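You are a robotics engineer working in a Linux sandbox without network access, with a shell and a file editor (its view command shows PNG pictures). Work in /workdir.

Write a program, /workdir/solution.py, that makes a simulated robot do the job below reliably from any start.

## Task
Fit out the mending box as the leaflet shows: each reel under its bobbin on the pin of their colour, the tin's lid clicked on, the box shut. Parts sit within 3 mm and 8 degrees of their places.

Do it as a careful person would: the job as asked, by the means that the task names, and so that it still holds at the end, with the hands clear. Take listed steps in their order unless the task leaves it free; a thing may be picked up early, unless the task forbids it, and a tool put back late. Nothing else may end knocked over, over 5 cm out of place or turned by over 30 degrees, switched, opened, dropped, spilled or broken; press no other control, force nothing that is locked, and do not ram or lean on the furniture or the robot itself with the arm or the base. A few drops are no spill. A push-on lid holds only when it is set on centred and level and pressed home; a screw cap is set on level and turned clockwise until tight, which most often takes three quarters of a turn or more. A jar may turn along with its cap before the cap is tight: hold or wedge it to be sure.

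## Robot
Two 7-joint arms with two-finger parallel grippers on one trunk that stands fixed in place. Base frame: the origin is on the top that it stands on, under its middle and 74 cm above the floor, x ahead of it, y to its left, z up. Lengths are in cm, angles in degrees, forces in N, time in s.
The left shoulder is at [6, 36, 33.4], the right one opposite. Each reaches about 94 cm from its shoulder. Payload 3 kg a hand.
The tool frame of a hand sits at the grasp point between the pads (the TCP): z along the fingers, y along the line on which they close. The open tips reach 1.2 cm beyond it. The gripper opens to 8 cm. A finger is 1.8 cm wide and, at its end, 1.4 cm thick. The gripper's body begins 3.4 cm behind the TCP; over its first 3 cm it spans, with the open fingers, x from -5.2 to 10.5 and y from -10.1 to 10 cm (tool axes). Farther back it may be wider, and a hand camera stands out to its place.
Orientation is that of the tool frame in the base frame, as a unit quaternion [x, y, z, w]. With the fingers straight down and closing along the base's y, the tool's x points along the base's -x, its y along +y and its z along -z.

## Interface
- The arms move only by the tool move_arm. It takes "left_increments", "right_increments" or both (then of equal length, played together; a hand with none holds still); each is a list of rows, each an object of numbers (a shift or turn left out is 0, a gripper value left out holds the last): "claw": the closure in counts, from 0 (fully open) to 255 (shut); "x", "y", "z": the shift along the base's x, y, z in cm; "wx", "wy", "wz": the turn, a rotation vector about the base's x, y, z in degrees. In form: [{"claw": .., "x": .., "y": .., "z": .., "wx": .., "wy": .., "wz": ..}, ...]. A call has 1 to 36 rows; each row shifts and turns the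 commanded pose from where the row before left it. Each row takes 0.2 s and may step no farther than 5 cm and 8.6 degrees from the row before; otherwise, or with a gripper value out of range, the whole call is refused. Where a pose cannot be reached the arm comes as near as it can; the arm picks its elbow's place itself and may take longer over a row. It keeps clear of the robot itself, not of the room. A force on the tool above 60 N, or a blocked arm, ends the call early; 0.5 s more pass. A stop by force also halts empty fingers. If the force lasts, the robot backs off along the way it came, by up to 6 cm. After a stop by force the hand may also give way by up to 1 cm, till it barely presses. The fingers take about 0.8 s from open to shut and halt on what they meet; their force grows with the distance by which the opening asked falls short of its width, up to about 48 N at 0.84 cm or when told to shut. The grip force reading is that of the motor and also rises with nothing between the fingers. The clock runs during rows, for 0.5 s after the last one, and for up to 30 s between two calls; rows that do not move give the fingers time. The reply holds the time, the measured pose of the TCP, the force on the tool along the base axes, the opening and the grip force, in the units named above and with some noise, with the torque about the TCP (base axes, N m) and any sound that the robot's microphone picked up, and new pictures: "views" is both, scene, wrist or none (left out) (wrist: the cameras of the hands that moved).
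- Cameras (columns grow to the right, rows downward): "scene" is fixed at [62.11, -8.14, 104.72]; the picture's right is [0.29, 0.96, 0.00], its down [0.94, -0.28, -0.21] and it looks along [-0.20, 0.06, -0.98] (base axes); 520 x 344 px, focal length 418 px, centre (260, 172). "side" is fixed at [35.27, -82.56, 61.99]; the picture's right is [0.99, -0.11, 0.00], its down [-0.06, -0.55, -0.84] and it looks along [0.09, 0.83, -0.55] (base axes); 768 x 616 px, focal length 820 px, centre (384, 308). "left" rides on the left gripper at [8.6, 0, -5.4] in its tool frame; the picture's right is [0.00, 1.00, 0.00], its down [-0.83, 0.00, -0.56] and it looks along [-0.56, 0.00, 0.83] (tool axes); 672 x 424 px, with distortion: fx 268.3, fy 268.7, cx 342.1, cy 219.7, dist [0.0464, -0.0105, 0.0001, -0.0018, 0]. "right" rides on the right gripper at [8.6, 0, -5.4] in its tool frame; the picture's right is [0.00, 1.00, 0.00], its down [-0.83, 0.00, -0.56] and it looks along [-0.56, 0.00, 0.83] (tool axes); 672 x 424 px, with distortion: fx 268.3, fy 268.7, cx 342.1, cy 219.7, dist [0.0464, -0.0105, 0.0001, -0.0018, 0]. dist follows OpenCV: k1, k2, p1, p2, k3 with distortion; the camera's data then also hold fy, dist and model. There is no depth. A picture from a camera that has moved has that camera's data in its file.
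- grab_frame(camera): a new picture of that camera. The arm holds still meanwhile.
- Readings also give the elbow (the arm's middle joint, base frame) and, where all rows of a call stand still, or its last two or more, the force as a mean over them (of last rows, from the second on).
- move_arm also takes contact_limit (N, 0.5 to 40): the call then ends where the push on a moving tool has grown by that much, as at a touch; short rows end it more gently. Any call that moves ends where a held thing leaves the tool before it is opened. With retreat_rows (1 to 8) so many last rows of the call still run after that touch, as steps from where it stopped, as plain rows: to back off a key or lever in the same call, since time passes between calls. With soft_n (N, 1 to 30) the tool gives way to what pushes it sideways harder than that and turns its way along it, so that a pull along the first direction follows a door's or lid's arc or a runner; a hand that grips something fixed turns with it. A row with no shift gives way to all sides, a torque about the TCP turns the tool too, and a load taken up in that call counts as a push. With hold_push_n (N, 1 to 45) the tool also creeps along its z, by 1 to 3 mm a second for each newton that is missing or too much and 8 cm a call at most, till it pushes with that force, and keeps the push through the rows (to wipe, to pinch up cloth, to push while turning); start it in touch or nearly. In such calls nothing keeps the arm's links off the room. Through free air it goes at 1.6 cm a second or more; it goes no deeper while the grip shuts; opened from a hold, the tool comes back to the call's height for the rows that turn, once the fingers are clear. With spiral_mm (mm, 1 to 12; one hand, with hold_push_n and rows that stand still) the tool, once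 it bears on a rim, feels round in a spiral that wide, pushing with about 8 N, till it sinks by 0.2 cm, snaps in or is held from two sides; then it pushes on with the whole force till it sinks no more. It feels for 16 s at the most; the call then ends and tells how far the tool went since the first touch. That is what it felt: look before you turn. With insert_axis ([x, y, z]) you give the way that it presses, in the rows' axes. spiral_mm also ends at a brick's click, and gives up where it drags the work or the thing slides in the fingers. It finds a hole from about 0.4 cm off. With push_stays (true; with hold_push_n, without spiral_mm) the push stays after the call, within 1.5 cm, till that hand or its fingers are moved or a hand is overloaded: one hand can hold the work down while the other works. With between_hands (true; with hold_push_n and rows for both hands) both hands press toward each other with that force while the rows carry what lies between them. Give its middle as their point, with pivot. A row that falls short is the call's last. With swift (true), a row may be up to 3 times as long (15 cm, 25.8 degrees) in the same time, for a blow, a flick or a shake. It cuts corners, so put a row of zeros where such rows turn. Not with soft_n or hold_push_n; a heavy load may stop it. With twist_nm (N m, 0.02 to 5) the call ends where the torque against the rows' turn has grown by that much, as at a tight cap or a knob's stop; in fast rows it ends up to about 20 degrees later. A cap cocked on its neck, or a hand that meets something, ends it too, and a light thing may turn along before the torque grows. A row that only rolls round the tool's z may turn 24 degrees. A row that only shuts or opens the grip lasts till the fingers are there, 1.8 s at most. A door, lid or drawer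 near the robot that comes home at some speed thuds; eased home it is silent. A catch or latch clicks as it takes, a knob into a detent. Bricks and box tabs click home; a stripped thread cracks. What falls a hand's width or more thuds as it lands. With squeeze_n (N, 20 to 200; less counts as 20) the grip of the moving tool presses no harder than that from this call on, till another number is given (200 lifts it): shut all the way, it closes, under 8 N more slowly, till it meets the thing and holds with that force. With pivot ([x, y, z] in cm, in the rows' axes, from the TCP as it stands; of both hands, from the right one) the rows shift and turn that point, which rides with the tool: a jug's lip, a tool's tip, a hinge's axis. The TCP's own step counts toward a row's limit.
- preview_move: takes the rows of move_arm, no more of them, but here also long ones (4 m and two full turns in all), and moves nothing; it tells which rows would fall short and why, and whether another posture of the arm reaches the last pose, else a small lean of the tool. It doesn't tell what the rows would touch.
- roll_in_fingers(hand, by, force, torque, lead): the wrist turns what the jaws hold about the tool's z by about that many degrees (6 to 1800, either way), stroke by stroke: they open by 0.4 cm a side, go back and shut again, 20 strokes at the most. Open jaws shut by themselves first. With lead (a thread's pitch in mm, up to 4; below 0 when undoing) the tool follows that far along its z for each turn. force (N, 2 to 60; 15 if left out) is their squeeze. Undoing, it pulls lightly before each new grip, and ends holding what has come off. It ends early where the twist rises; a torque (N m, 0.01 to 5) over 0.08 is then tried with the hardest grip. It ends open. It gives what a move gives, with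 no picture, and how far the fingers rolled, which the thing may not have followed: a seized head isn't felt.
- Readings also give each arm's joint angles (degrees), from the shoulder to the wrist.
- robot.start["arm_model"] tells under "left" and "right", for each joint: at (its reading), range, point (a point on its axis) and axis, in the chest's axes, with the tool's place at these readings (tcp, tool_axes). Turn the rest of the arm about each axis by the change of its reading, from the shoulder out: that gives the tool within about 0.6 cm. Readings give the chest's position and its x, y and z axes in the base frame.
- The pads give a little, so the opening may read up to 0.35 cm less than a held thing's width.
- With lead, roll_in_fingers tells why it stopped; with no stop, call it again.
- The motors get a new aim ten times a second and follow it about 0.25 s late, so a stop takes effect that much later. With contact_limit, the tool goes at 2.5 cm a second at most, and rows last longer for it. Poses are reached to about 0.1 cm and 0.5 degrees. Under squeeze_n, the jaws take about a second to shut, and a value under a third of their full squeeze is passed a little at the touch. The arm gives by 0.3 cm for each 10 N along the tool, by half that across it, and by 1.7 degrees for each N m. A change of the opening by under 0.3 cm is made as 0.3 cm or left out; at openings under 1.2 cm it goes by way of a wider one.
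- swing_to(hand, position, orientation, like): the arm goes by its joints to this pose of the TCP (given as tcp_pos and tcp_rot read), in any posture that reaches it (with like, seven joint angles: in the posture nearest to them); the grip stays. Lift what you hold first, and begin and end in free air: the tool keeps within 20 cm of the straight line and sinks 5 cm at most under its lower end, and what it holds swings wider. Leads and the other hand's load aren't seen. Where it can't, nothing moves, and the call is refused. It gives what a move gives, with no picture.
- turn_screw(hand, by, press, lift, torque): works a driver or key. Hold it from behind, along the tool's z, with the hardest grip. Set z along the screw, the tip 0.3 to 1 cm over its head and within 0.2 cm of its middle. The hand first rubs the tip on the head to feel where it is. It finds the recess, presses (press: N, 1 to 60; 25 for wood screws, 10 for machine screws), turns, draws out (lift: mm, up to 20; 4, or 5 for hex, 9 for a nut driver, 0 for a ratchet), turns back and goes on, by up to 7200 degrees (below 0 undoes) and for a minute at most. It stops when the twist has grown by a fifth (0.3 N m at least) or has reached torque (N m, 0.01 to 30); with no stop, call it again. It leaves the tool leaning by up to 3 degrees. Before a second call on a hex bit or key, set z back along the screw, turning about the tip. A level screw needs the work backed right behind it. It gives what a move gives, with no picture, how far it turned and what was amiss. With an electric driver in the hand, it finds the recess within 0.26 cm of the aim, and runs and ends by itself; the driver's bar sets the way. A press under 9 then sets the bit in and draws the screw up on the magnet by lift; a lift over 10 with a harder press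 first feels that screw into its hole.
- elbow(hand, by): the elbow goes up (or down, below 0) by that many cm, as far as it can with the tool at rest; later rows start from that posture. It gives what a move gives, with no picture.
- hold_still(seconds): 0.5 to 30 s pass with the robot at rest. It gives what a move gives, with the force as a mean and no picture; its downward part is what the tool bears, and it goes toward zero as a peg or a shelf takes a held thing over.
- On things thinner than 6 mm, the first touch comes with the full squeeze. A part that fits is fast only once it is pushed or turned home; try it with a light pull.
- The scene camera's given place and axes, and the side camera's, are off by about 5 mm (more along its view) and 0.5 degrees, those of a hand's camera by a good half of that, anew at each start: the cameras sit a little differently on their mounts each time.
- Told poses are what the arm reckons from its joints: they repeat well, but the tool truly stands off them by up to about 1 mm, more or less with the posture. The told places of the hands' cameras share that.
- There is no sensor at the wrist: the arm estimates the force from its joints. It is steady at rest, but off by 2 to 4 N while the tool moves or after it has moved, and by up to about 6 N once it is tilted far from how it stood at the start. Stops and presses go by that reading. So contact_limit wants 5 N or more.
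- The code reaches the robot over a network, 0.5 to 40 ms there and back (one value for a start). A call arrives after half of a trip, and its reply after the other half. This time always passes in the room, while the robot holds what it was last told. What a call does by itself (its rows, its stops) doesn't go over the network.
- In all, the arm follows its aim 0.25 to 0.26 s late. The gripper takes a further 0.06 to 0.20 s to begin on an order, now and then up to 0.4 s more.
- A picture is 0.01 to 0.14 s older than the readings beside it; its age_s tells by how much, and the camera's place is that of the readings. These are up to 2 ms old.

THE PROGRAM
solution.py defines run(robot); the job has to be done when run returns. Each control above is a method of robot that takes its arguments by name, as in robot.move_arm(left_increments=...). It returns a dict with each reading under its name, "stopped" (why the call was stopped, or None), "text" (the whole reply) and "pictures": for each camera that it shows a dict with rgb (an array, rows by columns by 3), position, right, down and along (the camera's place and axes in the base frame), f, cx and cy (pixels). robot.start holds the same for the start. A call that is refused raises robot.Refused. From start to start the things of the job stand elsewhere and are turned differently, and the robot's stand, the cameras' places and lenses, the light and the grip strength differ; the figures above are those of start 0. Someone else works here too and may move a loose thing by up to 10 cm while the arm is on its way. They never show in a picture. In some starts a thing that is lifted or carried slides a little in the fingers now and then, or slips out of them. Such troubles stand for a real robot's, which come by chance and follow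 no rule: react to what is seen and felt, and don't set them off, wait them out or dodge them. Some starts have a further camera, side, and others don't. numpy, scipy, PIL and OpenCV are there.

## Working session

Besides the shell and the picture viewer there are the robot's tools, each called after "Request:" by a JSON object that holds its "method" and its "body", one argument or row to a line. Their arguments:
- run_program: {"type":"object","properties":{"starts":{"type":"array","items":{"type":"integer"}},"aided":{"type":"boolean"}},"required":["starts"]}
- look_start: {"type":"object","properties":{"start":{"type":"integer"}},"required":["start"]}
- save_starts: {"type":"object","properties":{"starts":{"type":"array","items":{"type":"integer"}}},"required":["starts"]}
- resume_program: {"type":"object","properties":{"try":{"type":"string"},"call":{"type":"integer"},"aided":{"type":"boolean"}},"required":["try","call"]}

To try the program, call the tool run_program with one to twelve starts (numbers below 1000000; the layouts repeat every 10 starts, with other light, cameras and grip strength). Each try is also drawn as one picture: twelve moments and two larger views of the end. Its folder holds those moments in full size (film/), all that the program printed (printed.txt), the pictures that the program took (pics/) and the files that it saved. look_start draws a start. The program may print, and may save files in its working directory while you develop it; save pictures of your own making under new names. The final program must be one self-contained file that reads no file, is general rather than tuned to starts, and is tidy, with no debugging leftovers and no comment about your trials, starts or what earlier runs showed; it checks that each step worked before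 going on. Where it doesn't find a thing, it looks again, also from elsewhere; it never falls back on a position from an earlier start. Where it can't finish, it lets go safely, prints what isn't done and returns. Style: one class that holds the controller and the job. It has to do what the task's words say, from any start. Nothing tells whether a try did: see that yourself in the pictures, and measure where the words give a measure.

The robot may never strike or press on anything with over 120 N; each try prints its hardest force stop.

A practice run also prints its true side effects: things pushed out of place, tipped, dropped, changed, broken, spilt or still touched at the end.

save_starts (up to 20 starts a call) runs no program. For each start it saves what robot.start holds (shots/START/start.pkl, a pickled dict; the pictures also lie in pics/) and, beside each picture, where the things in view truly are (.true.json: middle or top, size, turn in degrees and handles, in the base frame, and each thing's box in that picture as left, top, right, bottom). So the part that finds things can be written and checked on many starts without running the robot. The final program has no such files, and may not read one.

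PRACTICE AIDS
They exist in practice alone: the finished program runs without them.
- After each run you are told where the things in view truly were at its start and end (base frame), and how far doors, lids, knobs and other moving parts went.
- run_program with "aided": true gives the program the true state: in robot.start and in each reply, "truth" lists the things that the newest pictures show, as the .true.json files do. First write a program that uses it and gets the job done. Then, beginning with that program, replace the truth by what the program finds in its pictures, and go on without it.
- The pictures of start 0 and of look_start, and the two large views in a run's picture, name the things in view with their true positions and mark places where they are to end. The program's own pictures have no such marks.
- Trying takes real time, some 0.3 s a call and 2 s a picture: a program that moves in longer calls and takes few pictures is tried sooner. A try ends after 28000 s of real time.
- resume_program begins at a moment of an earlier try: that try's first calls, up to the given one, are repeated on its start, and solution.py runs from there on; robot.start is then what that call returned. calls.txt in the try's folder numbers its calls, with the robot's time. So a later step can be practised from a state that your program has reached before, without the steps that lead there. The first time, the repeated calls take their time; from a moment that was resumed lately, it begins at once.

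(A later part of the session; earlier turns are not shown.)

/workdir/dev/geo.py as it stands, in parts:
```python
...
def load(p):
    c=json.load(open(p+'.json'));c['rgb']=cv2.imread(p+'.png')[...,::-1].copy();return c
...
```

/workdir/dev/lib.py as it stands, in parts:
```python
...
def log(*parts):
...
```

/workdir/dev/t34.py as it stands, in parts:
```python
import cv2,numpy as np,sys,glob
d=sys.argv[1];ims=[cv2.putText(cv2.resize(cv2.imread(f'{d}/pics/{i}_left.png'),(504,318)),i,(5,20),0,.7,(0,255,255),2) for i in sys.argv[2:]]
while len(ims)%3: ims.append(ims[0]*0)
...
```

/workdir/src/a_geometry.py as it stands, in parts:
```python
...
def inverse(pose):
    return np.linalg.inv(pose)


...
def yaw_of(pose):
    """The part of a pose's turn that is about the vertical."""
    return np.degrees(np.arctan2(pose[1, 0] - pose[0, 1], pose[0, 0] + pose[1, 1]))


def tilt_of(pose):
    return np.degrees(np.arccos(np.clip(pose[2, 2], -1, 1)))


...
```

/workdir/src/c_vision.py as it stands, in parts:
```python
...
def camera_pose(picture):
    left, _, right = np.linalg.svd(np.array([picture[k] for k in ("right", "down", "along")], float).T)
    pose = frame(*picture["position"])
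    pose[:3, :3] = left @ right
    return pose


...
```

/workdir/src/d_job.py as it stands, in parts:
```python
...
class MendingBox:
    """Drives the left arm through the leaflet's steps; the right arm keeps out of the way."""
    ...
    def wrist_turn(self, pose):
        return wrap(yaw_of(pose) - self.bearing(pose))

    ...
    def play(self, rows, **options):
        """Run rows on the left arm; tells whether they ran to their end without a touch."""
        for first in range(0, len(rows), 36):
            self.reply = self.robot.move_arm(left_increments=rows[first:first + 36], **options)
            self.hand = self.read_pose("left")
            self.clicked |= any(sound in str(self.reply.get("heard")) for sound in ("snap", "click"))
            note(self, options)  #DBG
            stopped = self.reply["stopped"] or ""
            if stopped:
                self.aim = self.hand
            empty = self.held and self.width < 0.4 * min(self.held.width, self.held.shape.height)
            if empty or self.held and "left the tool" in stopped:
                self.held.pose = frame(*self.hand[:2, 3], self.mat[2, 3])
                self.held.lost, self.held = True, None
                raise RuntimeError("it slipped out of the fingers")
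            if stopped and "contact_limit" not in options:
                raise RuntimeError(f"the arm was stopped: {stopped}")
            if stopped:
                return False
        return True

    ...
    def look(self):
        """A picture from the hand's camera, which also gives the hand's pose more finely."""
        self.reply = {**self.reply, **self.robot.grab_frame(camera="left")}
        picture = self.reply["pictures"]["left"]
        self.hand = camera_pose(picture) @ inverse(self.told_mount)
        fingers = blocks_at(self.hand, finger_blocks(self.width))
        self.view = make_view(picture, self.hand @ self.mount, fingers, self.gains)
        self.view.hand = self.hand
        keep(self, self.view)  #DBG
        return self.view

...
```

```bash
cd /workdir; ls runs/039_start114/pics | grep left.png | sed 's/_left.png//' | tr '\n' ' '; echo; grep -v preview runs/039_start114/calls.txt | awk '$1>255' | sed 's/ s / /; s/move_arm/m/; s/grab_frame/G/' | tr '\n' ';' | cut -c1-4500; cat dev/t34.py
```

```text
000 005 008 010 013 015 018 020 022 025 029 032 034 038 042 049 052 055 057 061 064 070 074 076 078 082 088 093 096 099 1004 1007 1011 1017 101 1020 1022 1027 1030 105 107 109 1113 1116 1118 1120 1122 1124 1126 1128 1130 1132 1134 1136 113 1166 1168 116 1170 1172 1174 1176 1178 1180 118 1210 1212 1214 1216 1218 121 1221 1223 1225 124 126 129 132 135 138 140 143 145 148 151 154 156 159 162 164 169 172 175 177 180 183 185 187 190 194 196 200 204 206 208 211 214 216 219 222 224 229 232 236 238 240 243 245 247 250 254 256 258 261 263 266 269 272 274 276 280 282 287 290 293 295 298 301 303 306 309 339 342 344 346 348 350 352 354 356 359 361 363 365 395 398 401 405 409 417 421 424 432 435 438 447 450 453 461 464 467 475 479 482 489 492 904 906 908 911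 913 915 917 919 948 951 953 956 958 965 968 971 978 982 985 992 995 997 
256 391.0 m;257 391.0 G;259 395.8 m;260 395.8 G;261 399.0 m;262 399.0 G;263 400.8 m;264 400.8 G;265 402.1 m;266 409.6 m;267 409.6 G;268 412.6 m;269 412.6 G;270 413.5 m;271 415.2 m;272 415.2 G;273 417.2 m;274 418.7 m;275 418.7 G;303 422.3 m;304 422.3 G;305 423.1 m;306 424.4 m;307 424.4 G;308 425.2 m;309 425.2 G;310 426.0 m;311 426.0 G;312 426.8 m;313 426.8 G;314 427.8 m;315 427.8 G;316 428.6 m;317 428.6 G;318 429.4 m;319 429.4 G;320 430.2 m;321 430.2 G;322 460.9 m;323 460.9 G;324 461.7 m;325 461.7 G;326 462.5 m;327 462.5 G;328 463.3 m;329 463.3 G;357 494.7 m;358 494.7 G;359 508.5 m;360 510.4 m;361 510.5 G;362 511.3 m;363 513.0 m;364 513.0 G;365 514.3 m;366 516.5 m;367 517.2 m;368 517.2 G;369 518.1 m;370 520.2 m;371 520.2 G;372 521.1 m;373 521.9 m;374 522.6 m;375 530.3 m;376 538.0 m;377 545.7 m;378 546.4 m;379 546.4 G;380 548.4 m;381 549.5 m;382 549.5 G;383 550.5 m;384 553.2 m;385 553.2 G;386 554.1 m;387 554.9 m;388 555.6 m;389 563.3 m;390 571.0 m;391 578.7 m;392 578.7 G;393 580.7 m;394 581.9 m;395 581.9 G;396 582.9 m;397 585.6 m;398 585.6 G;399 586.5 m;400 587.2 m;401 588.0 m;402 595.7 m;403 603.4 m;404 611.1 m;405 611.8 m;406 611.8 G;407 613.8 m;408 615.0 m;409 615.0 G;410 616.0 m;411 618.7 m;412 618.7 G;413 619.7 m;414 620.4 m;415 621.1 m;416 628.8 m;417 636.5 m;418 644.2 m;419 644.2 G;420 646.2 m;421 647.4 m;422 647.4 G;423 648.4 m;424 651.1 m;425 651.1 G;426 652.0 m;427 652.7 m;428 653.4 m;429 661.2 m;430 668.9 m;431 676.6 m;432 677.3 m;433 677.3 G;434 679.2 m;435 680.5 m;436 680.5 G;437 681.4 m;438 684.1 m;439 684.1 G;440 685.1 m;441 685.8 m;442 686.5 m;443 694.3 m;444 702.0 m;445 709.7 m;446 709.7 G;447 711.6 m;448 712.3 m;449 712.3 G;853 722.6 m;854 725.5 m;855 727.8 m;856 729.5 m;857 731.5 m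;858 732.2 m;859 733.3 m;860 733.3 G;861 734.1 m;862 734.1 G;863 734.9 m;864 734.9 G;865 735.6 m;866 736.4 m;867 736.4 G;868 737.3 m;869 737.3 G;870 738.1 m;871 738.1 G;872 739.0 m;873 739.0 G;874 739.8 m;875 739.8 G;902 749.6 m;903 750.3 m;904 750.3 G;905 755.8 m;906 755.8 G;907 757.5 m;908 757.5 G;909 758.7 m;910 760.9 m;911 760.9 G;912 761.9 m;913 761.9 G;914 762.8 m;915 763.5 m;916 764.2 m;917 765.8 m;918 766.5 m;919 767.3 m;920 767.3 G;921 769.2 m;922 770.4 m;923 770.4 G;924 771.3 m;925 774.0 m;926 774.0 G;927 775.0 m;928 775.7 m;929 776.4 m;930 782.1 m;931 789.8 m;932 793.3 m;933 793.3 G;934 794.5 m;935 795.6 m;936 795.6 G;937 796.6 m;938 798.4 m;939 798.4 G;940 799.3 m;941 800.0 m;942 800.7 m;943 802.2 m;944 803.2 m;945 810.3 m;946 810.3 G;947 811.4 m;948 812.6 m;949 812.6 G;950 813.6 m;951 813.6 G;952 814.5 m;953 815.2 m;954 815.9 m;955 824.1 m;956 825.4 m;957 830.9 m;958 830.9 G;959 832.8 m;960 834.0 m;961 834.0 G;962 836.9 m;963 837.9 m;964 837.9 G;965 839.0 m;966 839.7 m;967 840.4 m;968 848.1 m;969 850.2 m;970 850.2 G;971 851.4 m;972 852.6 m;973 852.6 G;974 853.5 m;975 853.5 G;976 854.5 m;977 855.2 m;978 855.9 m;979 861.2 m;980 861.2 G;981 862.5 m;982 863.2 m;983 863.2 G;1059 872.1 m;1060 874.8 m;1061 877.0 m;1062 877.9 m;1063 879.6 m;1064 880.3 m;1065 881.5 m;1066 881.5 G;1067 882.6 m;1068 882.6 G;1069 884.0 m;1070 884.0 G;1071 885.2 m;1072 885.2 G;1073 886.6 m;1074 886.6 G;1075 887.4 m;1076 887.4 G;1077 888.6 m;1078 888.6 G;1079 889.6 m;1080 889.6 G;1081 892.0 m;1082 892.0 G;1083 892.8 m;1084 892.8 G;1085 893.8 m;1086 893.8 G;1087 894.8 m;1088 894.8 G;1116 904.7 m;1117 905.8 m;1118 905.8 G;1119 906.6 m;1120 906.6 G;1121 907.8 m;1122 907.8 G;1123 908.8 m;1124 908.8 G;1125 910.2 m;1126 910.2 G;1127 911.0 m;1128 911.0 G;1129 912.0 m;1130 912.0 G;1131 913.0 m;1132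 913.0 G;1160 923.4 m;1161 924.5 m;1162 924.5 G;1163 925.3 m;1164 925.3 G;1165 926.5 m;1166 926.5 G;1167 927.5 m;1168 927.5 G;1169 928.9 m;1170 928.9 G;1171 929.7 m;1172 929.7 G;1173 930.7 m;1174 930.7 G;1175 931.7 m;1176 931.7 G;1204 942.3 m;
import cv2,numpy as np,sys,glob
d=sys.argv[1];ims=[cv2.putText(cv2.resize(cv2.imread(f'{d}/pics/{i}_left.png'),(504,318)),i,(5,20),0,.7,(0,255,255),2) for i in sys.argv[2:]]
while len(ims)%3: ims.append(ims[0]*0)
cv2.imwrite('dev/a.png',np.vstack([np.hstack(ims[i:i+3]) for i in range(0,len(ims),3)]))
```

View /workdir/runs/039_start114/film.png

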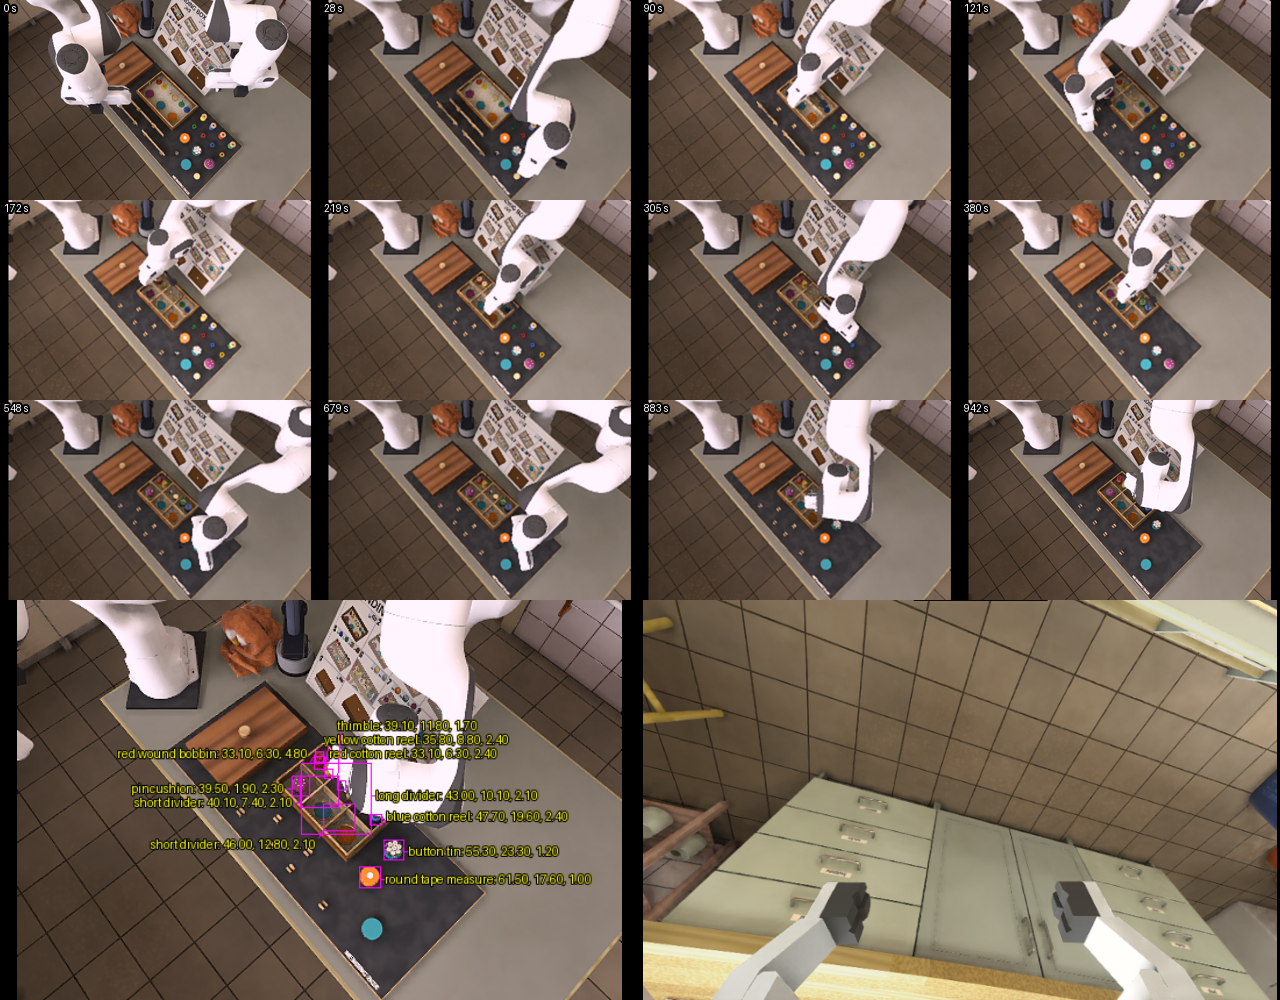

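```bash
cd /workdir; python3 - <<'E'
exec(open('/workdir/dev/lib.py').read())
import json
d='runs/039_start114/pics/'
st=pickle.load(open('shots/0/start.pkl','rb'))
print(st['arm_model']['left']['range'])
class R: start=st
j=MendingBox(R())
ids=sorted(int(f.split('/')[-1].split('_')[0]) for f in glob.glob(d+'*_left.json'))
for i in ids:
    if 236<=i<=421 or 900<i<1125:
        h=camera_pose(json.load(open(f'{d}{i:03d}_left.json')))@inverse(j.told_mount)
        print(i,h[:3,3].round(1),round(yaw_of(h)),'turn',round(j.wrist_turn(h)),'tilt',round(tilt_of(h),1))
E
python3 dev/t34.py runs/039_start114 293 295 298 301 303 306 309 339 342; sed -n 255,305p runs/039_start114/calls.txt | tr '\n' ';'; cat dev/x_resume69.py | head -40
```

```text
[[-164.0, 164.0], [-99.0, 99.0], [-164.0, 164.0], [6.0, 174.0], [-164.0, 164.0], [-33.0, 179.0], [-209.0, 119.0]]
236 [64.6 29.9  7.6] -48 turn 3 tilt 0.5
238 [64.5 29.8  1.5] -48 turn 3 tilt 0.1
240 [64.6 29.8  1.5] -48 turn 3 tilt 0.1
243 [47.9 19.6  7.7] -130 turn -63 tilt 0.0
245 [47.8 19.6  7.3] -130 turn -64 tilt 0.4
247 [47.9 19.6  5.6] -130 turn -64 tilt 0.1
250 [47.8 19.6  7.6] -130 turn -64 tilt 0.1
254 [68.3 13.7  7.6] -84 turn -19 tilt 0.1
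256 [68.3 13.8  2. ] -84 turn -19 tilt 0.2
258 [68.3 13.8  1.9] -84 turn -19 tilt 0.2
261 [39.2 11.9  8.2] -140 turn -59 tilt 0.2
263 [39.2 11.8  4.1] -140 turn -59 tilt 0.5
266 [39.2 11.8  2.4] -140 turn -59 tilt 0.1
269 [39.2 11.8  7.6] -140 turn -59 tilt 0.1
272 [77.7 22.   7.6] -57 turn -1 tilt 0.2
274 [77.7 22.1  2.1] -57 turn -1 tilt 0.2
276 [77.7 22.1  2.1] -57 turn -1 tilt 0.2
280 [41.7 14.2  8.3] -140 turn -63 tilt 0.1
282 [41.7 14.1  3.5] -140 turn -63 tilt 0.4
287 [41.7 14.2  2.6] -140 turn -64 tilt 0.3
290 [41.7 14.2  7.7] -140 turn -64 tilt 0.3
293 [72.6 27.6  7.6] -48 turn 4 tilt 0.1
295 [72.7 27.6  2.1] -48 turn 4 tilt 0.1
298 [72.7 27.6  2.1] -48 turn 4 tilt 0.4
301 [39.5  1.9  8.2] 90 turn -180 tilt 0.6
303 [39.5  1.9  3.5] 90 turn -180 tilt 0.4
306 [39.6  2.   2.6] 90 turn 180 tilt 0.1
309 [39.6  2.   7.5] 90 turn 180 tilt 0.1
339 [42.5  4.1  7.5] 61 turn 147 tilt 0.4
342 [42.6  4.6  8.1] 61 turn 147 tilt 0.2
344 [42.6  4.6  8.1] 61 turn 147 tilt 0.2
346 [42.6  4.7  8.1] 60 turn 146 tilt 0.2
348 [42.6  4.7  8.2] 60 turn 146 tilt 0.2
350 [43.   4.9  8.2] 61 turn 146 tilt 0.2
352 [43.   4.9  8.3] 61 turn 146 tilt 0.2
354 [43.   4.9  8.3] 61 turn 146 tilt 0.2
356 [43.1  4.9  8.3] 62 turn 146 tilt 0.6
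359 [43.5  5.2  8.4] 62 turn 146 tilt 0.6
361 [43.6  5.2  8.4] 62 turn 146 tilt 0.7
363 [43.6  5.2  8.4] 62 turn 146 tilt 0.7
365 [43.6  5.2  8.4] 62 turn 146 tilt 0.7
395 [43.6  5.2  8.4] 62 turn 146 tilt 0.7
398 [67.6 23.   2. ] 105 turn 162 tilt 0.2
401 [67.1 22.7  2. ] 105 turn 163 tilt 0.3
405 [66.5 22.3  8.3] 97 turn 155 tilt 0.3
409 [66.5 22.3  4.3] 97 turn 155 tilt 0.2
417 [66.5 22.3  3.7] 97 turn 155 tilt 0.3
421 [66.5 22.3  9.8] 97 turn 155 tilt 0.2
904 [58.5 23.8  9. ] 91 turn 149 tilt 0.3
906 [58.5 23.8  9. ] 91 turn 149 tilt 0.3
908 [58.5 23.7  9.1] 91 turn 149 tilt 0.3
911 [58.5 23.8  9.1] 91 turn 149 tilt 0.3
913 [58.5 23.8  9.1] 91 turn 149 tilt 0.3
915 [58.5 23.8  9.1] 91 turn 149 tilt 0.3
917 [58.5 23.8  9.1] 91 turn 149 tilt 0.3
919 [58.6 24.   9.1] 91 turn 149 tilt 0.3
948 [58.6 24.1  9.1] 92 turn 149 tilt 0.7
951 [62.4 27.1  2.1] 105 turn 159 tilt 0.2
953 [62.4 27.   2.1] 105 turn 159 tilt 0.2
956 [61.5 26.1  8.4] 96 turn 151 tilt 0.2
958 [61.5 26.1  8.4] 96 turn 151 tilt 0.1
965 [61.4 26.1  8.4] 95 turn 151 tilt 0.8
968 [61.4 26.  14.4] 95 turn 151 tilt 0.7
971 [61.4 26.   8.9] 95 turn 151 tilt 0.8
978 [60.4 26.4 10.3] 90 turn 145 tilt 9.5
982 [60.4 26.5 11.9] 90 turn 145 tilt 9.5
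985 [60.4 26.4  8.9] 90 turn 145 tilt 9.5
992 [58.9 24.6  8.5] 81 turn 138 tilt 15.5
995 [58.9 24.7  9.6] 81 turn 138 tilt 15.5
997 [58.9 24.7  9.6] 81 turn 138 tilt 15.5
1004 [54.7 19.2  7.2] 36 turn 100 tilt 24.2
1007 [54.7 19.1 13.2] 36 turn 100 tilt 24.2
1011 [51.7 15.2 12.1] -6 turn 63 tilt 16.6
1017 [46.5  7.1  6.7] -46 turn 35 tilt 9.3
1020 [46.2  7.2  7.6] -46 turn 35 tilt 9.6
1022 [46.2  7.1  7.6] -46 turn 35 tilt 9.6
1027 [45.3  5.   6.6] -47 turn 36 tilt 11.9
1030 [45.2  5.1  8.6] -47 turn 36 tilt 12.5
1113 [52.6 20.9  8.6] 10 turn 73 tilt 7.9
1116 [50.4 18.7  9.4] 0 turn 67 tilt 6.7
1118 [48.8 17.1 10. ] -23 turn 46 tilt 6.3
1120 [48.3 16.7 10. ] -35 turn 35 tilt 6.3
1122 [47.4 15.7 10.3] -20 turn 51 tilt 6.1
1124 [46.9 15.3 10.5] -21 turn 51 tilt 6.1
255 389.5 s move_arm;256 391.0 s move_arm;257 391.0 s grab_frame;258 392.4 s preview_move;259 395.8 s move_arm;260 395.8 s grab_frame;261 399.0 s move_arm;262 399.0 s grab_frame;263 400.8 s move_arm;264 400.8 s grab_frame;265 402.1 s move_arm;266 409.6 s move_arm;267 409.6 s grab_frame;268 412.6 s move_arm;269 412.6 s grab_frame;270 413.5 s move_arm;271 415.2 s move_arm;272 415.2 s grab_frame;273 417.2 s move_arm;274 418.7 s move_arm;275 418.7 s grab_frame;276 420.2 s preview_move;277 420.2 s preview_move;278 420.2 s preview_move;279 420.2 s preview_move;280 420.2 s preview_move;281 420.2 s preview_move;282 420.2 s preview_move;283 420.2 s preview_move;284 420.2 s preview_move;285 420.3 s preview_move;286 420.3 s preview_move;287 420.3 s preview_move;288 420.3 s preview_move;289 420.3 s preview_move;290 420.3 s preview_move;291 420.3 s preview_move;292 420.3 s preview_move;293 420.3 s preview_move;294 420.3 s preview_move;295 420.3 s preview_move;296 420.3 s preview_move;297 420.3 s preview_move;298 420.3 s preview_move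;299 420.3 s preview_move;300 420.3 s preview_move;301 420.3 s preview_move;302 420.3 s preview_move;303 422.3 s move_arm;304 422.3 s grab_frame;305 423.1 s move_arm;

_fit = MendingBox.fit_in


def _bearings(self):
    A = np.array
    self.mount, self.gains, self.box, self.told_mount = A(STATE["mount"]), A(STATE["gains"]), A(STATE["box"]), A(STATE["told"])
    self.lay_out_room(A(STATE["mat"]) @ frame(z=-BOX_FOOT))
    for t in self.things:
        t.pose, t.lost = A(STATE["poses"][t.name]), False
        self.note_berth(t)
        t.done = t.shape is not BOX_LID
    self.join_tin(self.things[-2])
    self.clicked = True
    if self.width < 3.2:
        self.held, self.in_hand = self.things[-1], A(STATE["in_hand"])
    else:
        self.things[-1].pose, self.things[-1].lost = self.box, True


def _fitting(self, thing, tried):
    if self.held:
        raise RuntimeError("KNOCKED")
    return _fit(self, thing, tried)


MendingBox.get_bearings, MendingBox.survey, MendingBox.fit_in = _bearings, lambda self: None, _fitting


def run(robot):
    robot.start = {"arm_model": ARM, **robot.start, **robot.grab_frame(camera="left")}
    MendingBox(robot).run()
```

View /workdir/dev/a.png

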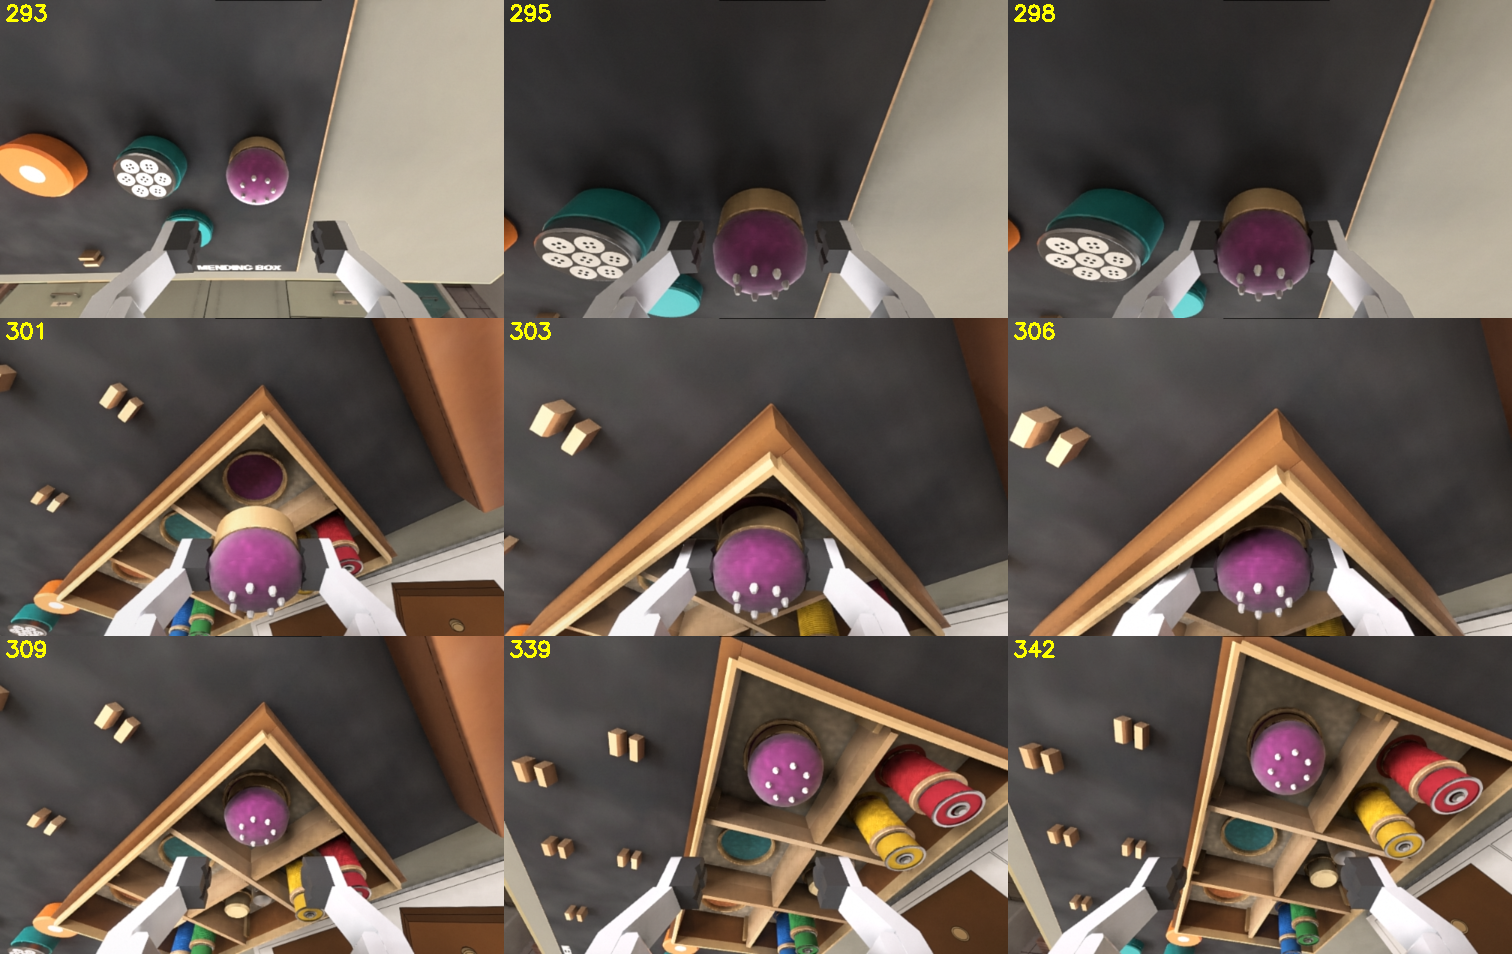

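```bash
cd /workdir; python3 - <<'E'
exec(open('/workdir/dev/lib.py').read())
import json,re,collections
st=pickle.load(open('shots/0/start.pkl','rb'))
class R: start=st
j=MendingBox(R())
out=[]
for d in sorted(glob.glob('runs/0[123]*_start*')):
    ts=[]
    for f in glob.glob(d+'/pics/*_left.json'):
        h=camera_pose(json.load(open(f)))@inverse(j.told_mount);ts.append((round(j.wrist_turn(h)),f.split('/')[-1][:4]))
    if len(ts)>100:
        m=max(ts,key=lambda t:abs(t[0]))
        if abs(m[0])>146: out.append((d[5:],m))
print(out)
M=collections.defaultdict(list)
for f in glob.glob('runs/0[23]*/log.txt'):
    n=None
    for l in open(f):
        if '== ' in l: n=l.split('== ')[1].rsplit(' ',1)[0]
        if 'place yaw' in l: M[n].append(float(l.split()[-1]))
for n,v in M.items(): print(n,len(v),np.percentile(v,[0,5,25,50,100]).round(2),sum(x<-3 for x in v))
E
grep -n "def finger_points" -A14 src/b_shapes.py; grep -n "pincushion" src/b_shapes.py
cat > solution.py <<'E'
import numpy as np
def run(robot):
    s=robot.start
    print({k:s[k] for k in s if k.startswith('left_') })
    r=robot.move_arm(left_increments=[{"x":1.0,"y":0.7,"wz":-8.0}]*12)
    print(r['stopped']); print(r['text']); print([k for k in r])
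    r=robot.move_arm(left_increments=[{"z":2.0}]*10)
    print(r['stopped'],r['left_tcp_pos'],r['left_joint angles'])
    try:
        r=robot.swing_to(hand='left',position=[52,15,32],orientation=[0,1,0,0],like=[10.6,-1.2,4.8,126,0.2,55.3,15.4])
        print(r['stopped'],r['left_tcp_pos'],r['left_joint angles'],r['clock']);print(r['text'][:500])
    except robot.Refused as e: print('refused',e)
E
```

```text
[('012_start21', (-170, '301_')), ('012_start24', (-180, '301_')), ('016_start34', (-180, '326_')), ('016_start36', (-175, '405_')), ('016_start39', (-174, '311_')), ('019_start44', (-180, '325_')), ('019_start53', (-172, '347_')), ('020_start704', (-180, '490_')), ('020_start708', (-165, '422_')), ('022_start59', (-173, '309_')), ('022_start65', (-177, '323_')), ('025_start69', (-173, '297_')), ('025_start76', (-177, '291_')), ('036_start83', (-172, '352_')), ('036_start85', (-176, '298_')), ('036_start89', (-173, '309_')), ('038_start94', (-180, '321_')), ('038_start99', (-174, '346_')), ('039_start109', (-174, '303_')), ('039_start114', (180, '309_'))]
long divider 29 [4.68 4.68 4.69 4.7  4.71] 0
first short divider 31 [3.34 3.42 3.56 3.67 3.95] 0
second short divider 30 [3.33 3.45 3.61 3.69 4.05] 0
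red reel 38 [3.88 3.93 4.04 4.13 4.34] 0
yellow reel 32 [3.88 3.92 4.   4.08 4.46] 0
green reel 30 [3.84 3.85 3.9  3.98 4.21] 0
blue reel 35 [3.85 3.88 3.94 4.   4.67] 0
red bobbin 30 [4.71 4.72 4.73 4.74 4.75] 0
yellow bobbin 32 [4.73 4.73 4.74 4.75 4.8 ] 0
green bobbin 34 [4.7  4.7  4.71 4.72 4.75] 0
blue bobbin 34 [4.66 4.67 4.68 4.68 4.7 ] 0
thimble 50 [2.47 2.63 2.77 2.94 3.19] 0
wax cake 29 [1.92 2.04 2.1  2.14 2.35] 0
pincushion 33 [-6.74 -6.7  -5.3   1.62  1.88] 10
button tin 25 [-5.16  1.72  1.81  1.88  2.05] 1
tape measure 26 [-7.66 -7.52 -7.21 -6.93  1.58] 25
tin's lid 55 [2.24 2.42 2.53 2.57 2.87] 0
box's lid 25 [4.71 4.71 4.72 4.72 4.74] 0
207:def finger_points(width):
208-    """Points on the outsides of the fingers."""
209-    profile = [(0, -1.2), (0.45, -1.2), (0.9, -1.2), (1.35, -1.2), (1.38, -0.7), (1.4, -0.2), (1.45, 0.2),
210-               (1.55, 0.6), (1.75, 1.0), (2.0, 1.4), (2.2, 1.8), (2.45, 2.2), (2.6, 2.8), (2.65, 3.4)]
211-    return np.array([(x, side * (width / 2 + y), z) for y, z in profile for side in (-1, 1) for x in span(0.95, 0.5)])
212-
213-
214-PALM_POINTS = np.vstack([grid(span(2.4, 0.6), span(10, 0.6), [3.4]), grid([3, 4, 5.2], span(2.4, 0.8), [4]),
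215-                         grid([-3.2, 3.2], span(10.4, 2), [6, 10]),
216-                         grid([-10.5, -9.2, -8, -6.8], span(2.2, 1.1), [4.2]), grid([-12.2], span(2.2, 1.1), [7, 9]),
217-                         grid([-5, 5], [-5, 5], [16, 22, 28])])
218-# The lines between the black pads and the white fingers, with the hand fully open.
219-PAD_LINES = np.vstack([straight(a, b, step=0.1) for y in (-4.77, 4.77) for a, b in
220-                       (((-1.139, y, 0.5), (-1.139, y, -0.6)), ((-1.0, y, 0.669), (0.7, y, 0.669)))])
221-
295:        thing("pincushion", CUSHION, seat("purple"), (0, 0, 1.9), 4.3, 0.5, 0),
```

Request:
{"method": "resume_program", "body": {
  "try": "039_start114",
  "call": 275
}}

```text
start 114: the program ran to its end; ended at 429 s after 3 calls; force stops 0; side effects: none; picture: runs/040_start114/film.png
truly, at the start (base frame, cm): long divider middle [51.6, 0.1, 1.6], turned 42.0 degrees; short divider middle [49.9, -8.8, 1.6], turned 42.0 degrees; short divider middle [63.7, 3.5, 1.6], turned 42.0 degrees; red cotton reel middle [60.6, 34.3, 1.9], turned 42.0 degrees; red wound bobbin middle [60.3, 26.0, 0.7], turned 42.0 degrees; yellow cotton reel middle [52.1, 26.7, 1.9], turned 42.0 degrees; yellow wound bobbin middle [68.9, 33.6, 0.7], turned 42.0 degrees; green cotton reel middle [64.9, 38.1, 1.9], turned 42.0 degrees; green wound bobbin middle [56.1, 22.2, 0.7], turned 42.0 degrees; blue cotton reel middle [56.3, 30.5, 1.9], turned 42.0 degrees; blue wound bobbin middle [64.6, 29.8, 0.7], turned 42.0 degrees; pincushion middle [72.7, 27.6, 1.8], turned 42.0 degrees; round tape measure middle [61.5, 17.6, 1.0], turned 42.0 degrees; thread wax cake middle [77.7, 22.0, 1.0], turned 42.0 degrees;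 button tin middle [67.1, 22.6, 1.2], turned 42.0 degrees; thimble middle [68.3, 13.7, 1.2], turned 42.0 degrees
truly, at the end (base frame, cm): long divider middle [43.0, 10.1, 2.1], turned 42.0 degrees; short divider middle [46.0, 12.8, 2.1], turned 132.0 degrees; short divider middle [40.1, 7.4, 2.1], turned 132.0 degrees; red cotton reel middle [33.1, 6.3, 2.4], turned -35.0 degrees; red wound bobbin middle [33.1, 6.3, 4.8], turned -31.0 degrees; yellow cotton reel middle [35.8, 8.8, 2.4], turned 99.0 degrees; yellow wound bobbin middle [35.7, 8.8, 4.8], turned -30.0 degrees; green cotton reel middle [45.2, 17.2, 2.4], turned -59.0 degrees; green wound bobbin middle [45.1, 17.3, 4.8], turned -28.0 degrees; blue cotton reel middle [47.7, 19.6, 2.4], turned 93.0 degrees; blue wound bobbin middle [47.8, 19.6, 4.8], turned -40.0 degrees; pincushion middle [39.5, 1.9, 2.3], turned 179.0 degrees; round tape measure middle [61.5, 17.6, 1.0], turned 42.0 degrees; thread wax cake middle [41.6, 14.2, 1.5], turned -41.0 degrees; button tin middle [67.1, 22.6, 1.2], turned 42.0 degrees; thimble middle [39.1, 11.8, 1.7], turned -14.0 degrees
{'left_tcp_pos': [39.61, 2.01, 7.51], 'left_tcp_rot': [-0.704, 0.71, -0.001, -0.001], 'left_ft_force': [1.1, 0.2, 0.0], 'left_wrist_torque': [0.05, 0.1, 0.02], 'left_gripper_width': 4.65, 'left_grasp_force': 0.0, 'left_joint angles': [-15.5, 33.1, 54.7, 137.2, -52.8, 33.9, -188.5], 'left_elbow': [28.3, 35.2, 57.29]}
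None
clock: 420.5
left_tcp_pos: [43.14, 4.47, 7.58]
left_tcp_rot: [-0.509, 0.861, 0.001, -0.002]
left_ft_force: [0.2, -0.1, 1.4]
left_wrist_torque: [0.01, 0.11, 0.05]
left_gripper_width: 4.65
left_grasp_force: 0.1
left_joint angles: [-41.6, 82.0, 80.6, 132.1, -90.0, 77.7, -209.0]
left_elbow: [34.99, 50.81, 36.49]
left hand out of reach, approached as far as the arm can: row 4 (row 4: joint 7 at its end (1 is at the shoulder); short by 0.6 cm and 4.0 degrees)
right_tcp_pos: [44.93, -48.0, 33.94]
right_tcp_rot: [0.257, 0.966, -0.001, 0.002]
right_ft_force: [2.0, -2.7, -3.0]
right_wrist_torque: [0.14, 0.16, 0.04]
right_gripper_width: 8.0
right_grasp_force: 0.0
right_joint angles: [-2.4, -25.8, -13.6, 143.2, -6.9, 61.9, 18.3]
right_elbow: [-0.6, -37.7, 65.3]
left joints allow a turn about the tool's z of: [0.0, -320.0]
chest position: [0.0, 0.01, 33.4]
chest axes: [[1.0, 0.0001, 0.0], [-0.0001, 1.0, 0.0], [0.0, 0.0, 1.0]]
['stopped', 'text', 'clock', 'left_tcp_pos', 'left_tcp_rot', 'left_ft_force', 'left_wrist_torque', 'left_gripper_width', 'left_grasp_force', 'left_joint angles', 'left_elbow', 'left hand out of reach, approached as far as the arm can', 'right_tcp_pos', 'right_tcp_rot', 'right_ft_force', 'right_wrist_torque', 'right_gripper_width', 'right_grasp_force', 'right_joint angles', 'right_elbow', "left joints allow a turn about the tool's z of", 'chest position', 'chest axes', 'pictures']
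None [43.1, 4.47, 27.58] [-39.7, 87.8, 109.2, 127.8, -76.3, 103.8, -208.7]
None [52.03, 15.02, 32.0] [11.9, -6.4, 12.4, 127.7, 1.5, 58.7, 23.4] 429.1
clock: 429.1
left_tcp_pos: [52.03, 15.02, 32.0]
left_tcp_rot: [0.0, 1.0, 0.001, -0.001]
left_ft_force: [1.9, -0.6, 0.3]
left_wrist_torque: [0.13, 0.31, 0.07]
left_gripper_width: 4.65
left_grasp_force: 0.0
left_joint angles: [11.9, -6.4, 12.4, 127.7, 1.5, 58.7, 23.4]
left_elbow: [10.0, 33.29, 65.71]
right_tcp_pos: [44.92, -48.01, 33.94]
right_tcp_rot: [0.257, 0.966, -0.001, 0.002]
right_ft_force: [2.6, -1.9, -2.7]
right_wrist_torque: [0.18, 0.33, 0.09]
right_gripper_width: 8.0
right_grasp_force:
```

```bash
cd /workdir; cp old/final_candidate6.py solution.py; grep -h -o "NOTE [0-9.]* {'[^']*'" runs/*/log.txt | sed 's/NOTE [0-9.]* //; s/row [0-9]*/row N/' | sort | uniq -c | sort -rn | head -20; grep -c "approached as far" runs/*/log.txt | grep -v ':0'; grep -h -B2 -A2 "approached as far" runs/0[123]*/log.txt | cut -c1-220 | head -60; grep -n "def note" -A14 dev/*.py | head -30
```

```text
   2049 {'stopped in row N (left hand)'
     71 {'heard'
     61 {'stops so far'
     44 {'left hand out of reach, approached as far as the arm can'
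      4 {'the left tool went since the first touch'
runs/010_start0/log.txt:2
runs/011_start1/log.txt:1
runs/015_start4/log.txt:6
runs/020_start707/log.txt:4
runs/021_start711/log.txt:24
runs/038_start94/log.txt:7
[v57]   grasp worth -3.23 drawback 3.34 open 4.40 tilt 9.79 in hand 90.00 [0.3  1.08 1.5 ]
[v58]   locate e0.26 c1.00 [ 0.03 -0.02 -0.17] yaw -0.0 axis [0.1 0. ] still 0.20
[v58]   NOTE 422.10 {'left hand out of reach, approached as far as the arm can': 'row 9 (row 9: the arm would meet the rob'} [-1.1, -0.7, -0.5]
[v58]   NOTE 424.50 {'stopped in row 8 (left hand)': 'the force on the tool changed by as much'} [-2.8, -1.5, 0.2]
[v59]   low 97 e0.07 c0.92 [ 0.   -0.1  -0.05] yaw 2.2 axis [-3.7  2.7]
[v59] TROUBLE it is not between the fingers
[v59]   NOTE 429.30 {'left hand out of reach, approached as far as the arm can': 'row 6 (row 6: the arm would meet the oth'} [-1.4, 1.3, 0.7]
--
[v87]   seek second short divider 0.75 e0.75 c1.00 [ -1.51 -21.81   7.94] yaw 31.8 axis [ 43.8 -11.2] tilt 45.94
[v87]   grasp worth 2.64 drawback 2.14 open 1.80 tilt 29.93 in hand 30.00 [1.7  0.3  2.52]
[v87]   NOTE 659.10 {'left hand out of reach, approached as far as the arm can': 'row 19 (row 19: joint 1 at its end (1 is', 'stops so far': '3, the hardest at 79 N'} [1.4, 0.8, -1.6]
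[v88]   locate e0.76 c1.00 [ 0.05  0.08 -0.03] yaw -0.1 axis [-0.1 -0. ] still 0.69
[v88]   NOTE 661.80 {'stops so far': '3, the hardest at 79 N'} [0.1, -1.9, -0.7]
--
[v101]   seek yellow bobbin 0.51 e0.63 c0.81 [-0.67  5.44  0.49] yaw -41.8 axis [0. 0.] tilt 0.00
[v101]   drag [-0.92  0.92  0.  ] [0.   0.4  1.82] 0.17
[v101]   NOTE 495.30 {'left hand out of reach, approached as far as the arm can': 'row 9 (row 9: joint 3, 7 at its end (1 i'} [0.9, -1.7, 2.3]
[v101]   NOTE 497.20 {'left hand out of reach, approached as far as the arm can': 'row 7 (row 7: joint 3, 7 at its end (1 i'} [1.5, -1.6, 0.3]
[v101]   SHORT 498.90 [ 0.05  0.08 -1.43] [-114.5, -7.3, 150.9, 156.1, 7.3, 18.6, -198.6]
[v101]   SHORT 500.30 [ 0.04  0.12 -1.51] [-103.5, 4.3, 137.4, 155.0, -8.4, 29.3, -173.2]
--
[v147]   grasp worth -10.88 drawback 0.90 open 3.50 tilt 0.00 in hand 0.00 [0.   0.   1.65]
[v148]   locate e0.67 c0.97 [ 0.  0. -0.] yaw 0.0 axis [0. 0.] still 0.67
[v148]   NOTE 920.00 {'left hand out of reach, approached as far as the arm can': 'row 11 (row 11: joint 3, 7 at its end (1'} [0.5, -2.1, 1.8]
[v149]   low 121 e0.61 c0.99 [ 0.01 -0.01  0.03] yaw 0.0 axis [0. 0.]
[v149]     settle [0.01 0.03 1.07] [-0.59  0.02  0.03]
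[v149]   NOTE 921.00 {'left hand out of reach, approached as far as the arm can': 'row 2 (row 2: joint 3, 7 at its end (1 i'} [0.1, -0.4, 0.6]
[v149]     settle [-0.05  0.07  0.73] [-0.42 -0.52  0.12]
[v149]   NOTE 921.80 {'left hand out of reach, approached as far as the arm can': 'row 1 (row 1: joint 3, 7 at its end (1 i'} [-0.2, -1.2, 0.6]
[v149]     settle [-0.05  0.07  0.51] [-0.42 -0.52  0.01]
[v149]   NOTE 922.50 {'left hand out of reach, approached as far as the arm can': 'row 1 (row 1: joint 3, 7 at its end (1 i'} [0.5, -1.3, 1.1]
[v149]   gripped 1.97 21.60 [ 0.05  0.   -2.07]
[v150]   in hand e0.41 c0.98 [ 0.06 -0.   -2.07] yaw -140.0 axis [ 0.5 -0. ] | e0.58 c1.00 [ 0.12  0.   -2.08] yaw -140.0 axis [ 0.5 -0. ]
--
[v260]   grasp worth -13.87 drawback 4.65 open 5.97 tilt 35.68 in hand 55.00 [ 0.13 -0.73  0.99]
[v261]   locate e0.58 c0.53 [-0.04 -0.    0.04] yaw -0.0 axis [1.1 0. ] still 0.25
[v261]   NOTE 1568.30 {'left hand out of reach, approached as far as the arm can': 'row 5 (row 5: joint 6 at its end (1 is a'} [1.3, -0.3, 4.0]
[v262]   low 44 e0.46 c0.64 [ 0.02 -0.02  0.04] yaw -0.0 axis [ 0.9 -0.3]
[v262]     settle [-2.2   0.05  3.12] [-0.24  0.08  0.79]
[v262]   NOTE 1569.10 {'left hand out of reach, approached as far as the arm can': 'row 1 (row 1: joint 6 at its end (1 is a'} [0.6, -0.8, 3.5]
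[v262]     settle [-1.97  0.01  2.85] [-0.29  0.12  0.78]
[v262]   NOTE 1569.80 {'left hand out of reach, approached as far as the arm can': 'row 1 (row 1: joint 6 at its end (1 is a'} [0.1, -0.6, 3.9]
[v262]     settle [-1.84  0.05  2.45] [-0.29  0.12  0.78]
[v262]   NOTE 1570.50 {'left hand out of reach, approached as far as the arm can': 'row 1 (row 1: joint 6 at its end (1 is a'} [0.0, -1.3, 3.8]
[v262]   gripped 0.00 4.70 [ 1.25 -0.   -3.31]
[v262] TROUBLE the grip missed it
--
[v255]   seek box's lid 0.20 e0.21 c0.96 [-0.34 -5.12  2.56] yaw -3.1 axis [ -0.6 -13.5] tilt 13.51
[v259]   seek box's lid 0.20 e0.20 c0.97 [5.19 4.83 5.13] yaw 90.7 axis [  6.5 -20.2] tilt 21.29
[v259]   NOTE 1555.80 {'left hand out of reach, approached as far as the arm can': 'row 8 (row 8: joint 1 at its end (1 is a'} [0.2, -2.5, 1.0]
[v260]   NOTE 1556.80 {'left hand out of reach, approached as far as the arm can': 'row 2 (row 2: joint 1 at its end (1 is a'} [-2.4, -2.3, -1.4]
[v261]   NOTE 1558.30 {'left hand out of reach, approached as far as the arm can': 'row 4 (row 4: joint 1 at its end (1 is a'} [-0.8, -3.6, -0.4]
[v262]   NOTE 1559.90 {'left hand out of reach, approached as far as the arm can': 'row 5 (row 5: joint 1 at its end (1 is a'} [1.2, -2.7, -1.0]
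[v263]   seek box's lid 0.20 e0.21 c0.93 [ 6.44 -8.03  4.04] yaw 143.2 axis [14.8 21.4] tilt 26.41
[v263]   NOTE 1591.50 {'left hand out of reach, approached as far as the arm can': 'row 5 (row 5: joint 1 at its end (1 is a'} [0.1, -3.7, 0.7]
[v264]   NOTE 1592.50 {'left hand out of reach, approached as far as the arm can': 'row 2 (row 2: joint 1 at its end (1 is a'} [0.1, -2.5, 0.7]
[v265]   NOTE 1593.60 {'left hand out of reach, approached as far as the arm can': 'row 2 (row 2: joint 1 at its end (1 is a'} [-0.9, -4.6, 0.3]
[v266]   NOTE 1594.80 {'left hand out of reach, approached as far as the arm can': 'row 3 (row 3: joint 1 at its end (1 is a'} [-0.4, -3.7, -0.3]
[v267]   seek box's lid 0.22 e0.22 c0.97 [-29.8    1.04   6.93] yaw 77.4 axis [-3.6 39.9] tilt 40.11
[v271]   seek box's lid 0.11 e0.16 c0.72 [ 9.25 -9.7   3.43] yaw 94.6 axis [  1.1 -18. ] tilt 18.03
dev/debug_tail.py:25:def note(job, options):
dev/debug_tail.py-26-    extra = {k: v for k, v in job.reply.items() if k not in job.robot.start and "allow a turn" not in k and "mean force" not in k and k not in ("truth", "stops so far")}
dev/debug_tail.py-27-    if extra:
dev/debug_tail.py-28-        log("  NOTE", job.reply["clock"], {k: str(v)[:40] for k, v in extra.items()}, job.reply["left_ft_force"])
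dev/debug_tail.py-29-    elif not options and np.linalg.norm(job.aim[:3, 3] - job.hand[:3, 3]) > 0.5:
dev/debug_tail.py-30-        log("  SHORT", job.reply["clock"], job.aim[:3, 3] - job.hand[:3, 3], job.reply["left_joint angles"])
dev/debug_tail.py-31-
dev/debug_tail.py-32-
dev/debug_tail.py-33-def keep(job, view):
dev/debug_tail.py-34-    _KEPT.append(dict(hand=view.hand, pose=view.pose, width=job.width, box=job.box, mat=job.mat,
dev/debug_tail.py-35-                      mount=job.mount, told_mount=job.told_mount, joints=job.reply["left_joint angles"],
dev/debug_tail.py-36-                      clock=job.reply["clock"], held=job.held and job.held.name, wall=time.time() - _T0,
dev/debug_tail.py-37-                      in_hand=None if job.in_hand is None else job.in_hand.copy(),
dev/debug_tail.py-38-                      poses={t.name: t.pose for t in job.things}, lost=[t.name for t in job.things if t.lost], aim=job.aim, feet=job.feet, truth=job.reply.get("truth"), done=[t.name for t in job.things if t.done]))
dev/debug_tail.py-39-    pickle.dump(_KEPT, open("kept.pkl", "wb"))
--
dev/e5.py:27:    def note_berth(self, thing):
dev/e5.py-28-        """Remember where a thing first stood. A divider stands in feet, which stay on the mat."""
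dev/e5.py-29-        if thing.berth is None and not thing.lost:
dev/e5.py-30-            thing.berth = frame(*thing.pose[:2, 3], self.mat[2, 3], yaw_of(thing.pose))
dev/e5.py-31-            self.feet += blocks_at(thing.berth, DIVIDER_FEET * thing.board)
dev/e5.py-32-''').rep('''                thing.berth = thing.pose if thing.berth is None else thing.berth
dev/e5.py-33-''','''                self.note_berth(thing)
dev/e5.py-34-''').rep('''        self.reply = self.robot.move_arm(right_increments=rows + [{"z": 0.0}, {"claw": self.claw(width)}, {"z": 0.0}])
dev/e5.py-35-        log("  right", (self.read_pose("right") - pose)[:3, 3], rotation_vector(self.read_pose("right") @ inverse(pose)), self.reply["right_joint angles"], self.reply["right_gripper_width"], self.reply["stopped"])  #DBG
dev/e5.py-36-''','''        self.reply = self.robot.move_arm(right_increments=rows)
dev/e5.py-37-        log("  right", (self.read_pose("right") - pose)[:3, 3], rotation_vector(self.read_pose("right") @ inverse(pose)), self.reply["right_joint angles"], self.reply["right_gripper_width"], self.reply["right_ft_force"], self.reply["stopped"])  #DBG
dev/e5.py-38-        self.reply = self.robot.move_arm(right_increments=[{"claw": self.claw(width)}, {"z": 0.0}])
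dev/e5.py-39-''').save()
dev/e5.py-40-p='/workdir/dev/debug_tail.py';s=open(p).read()
```

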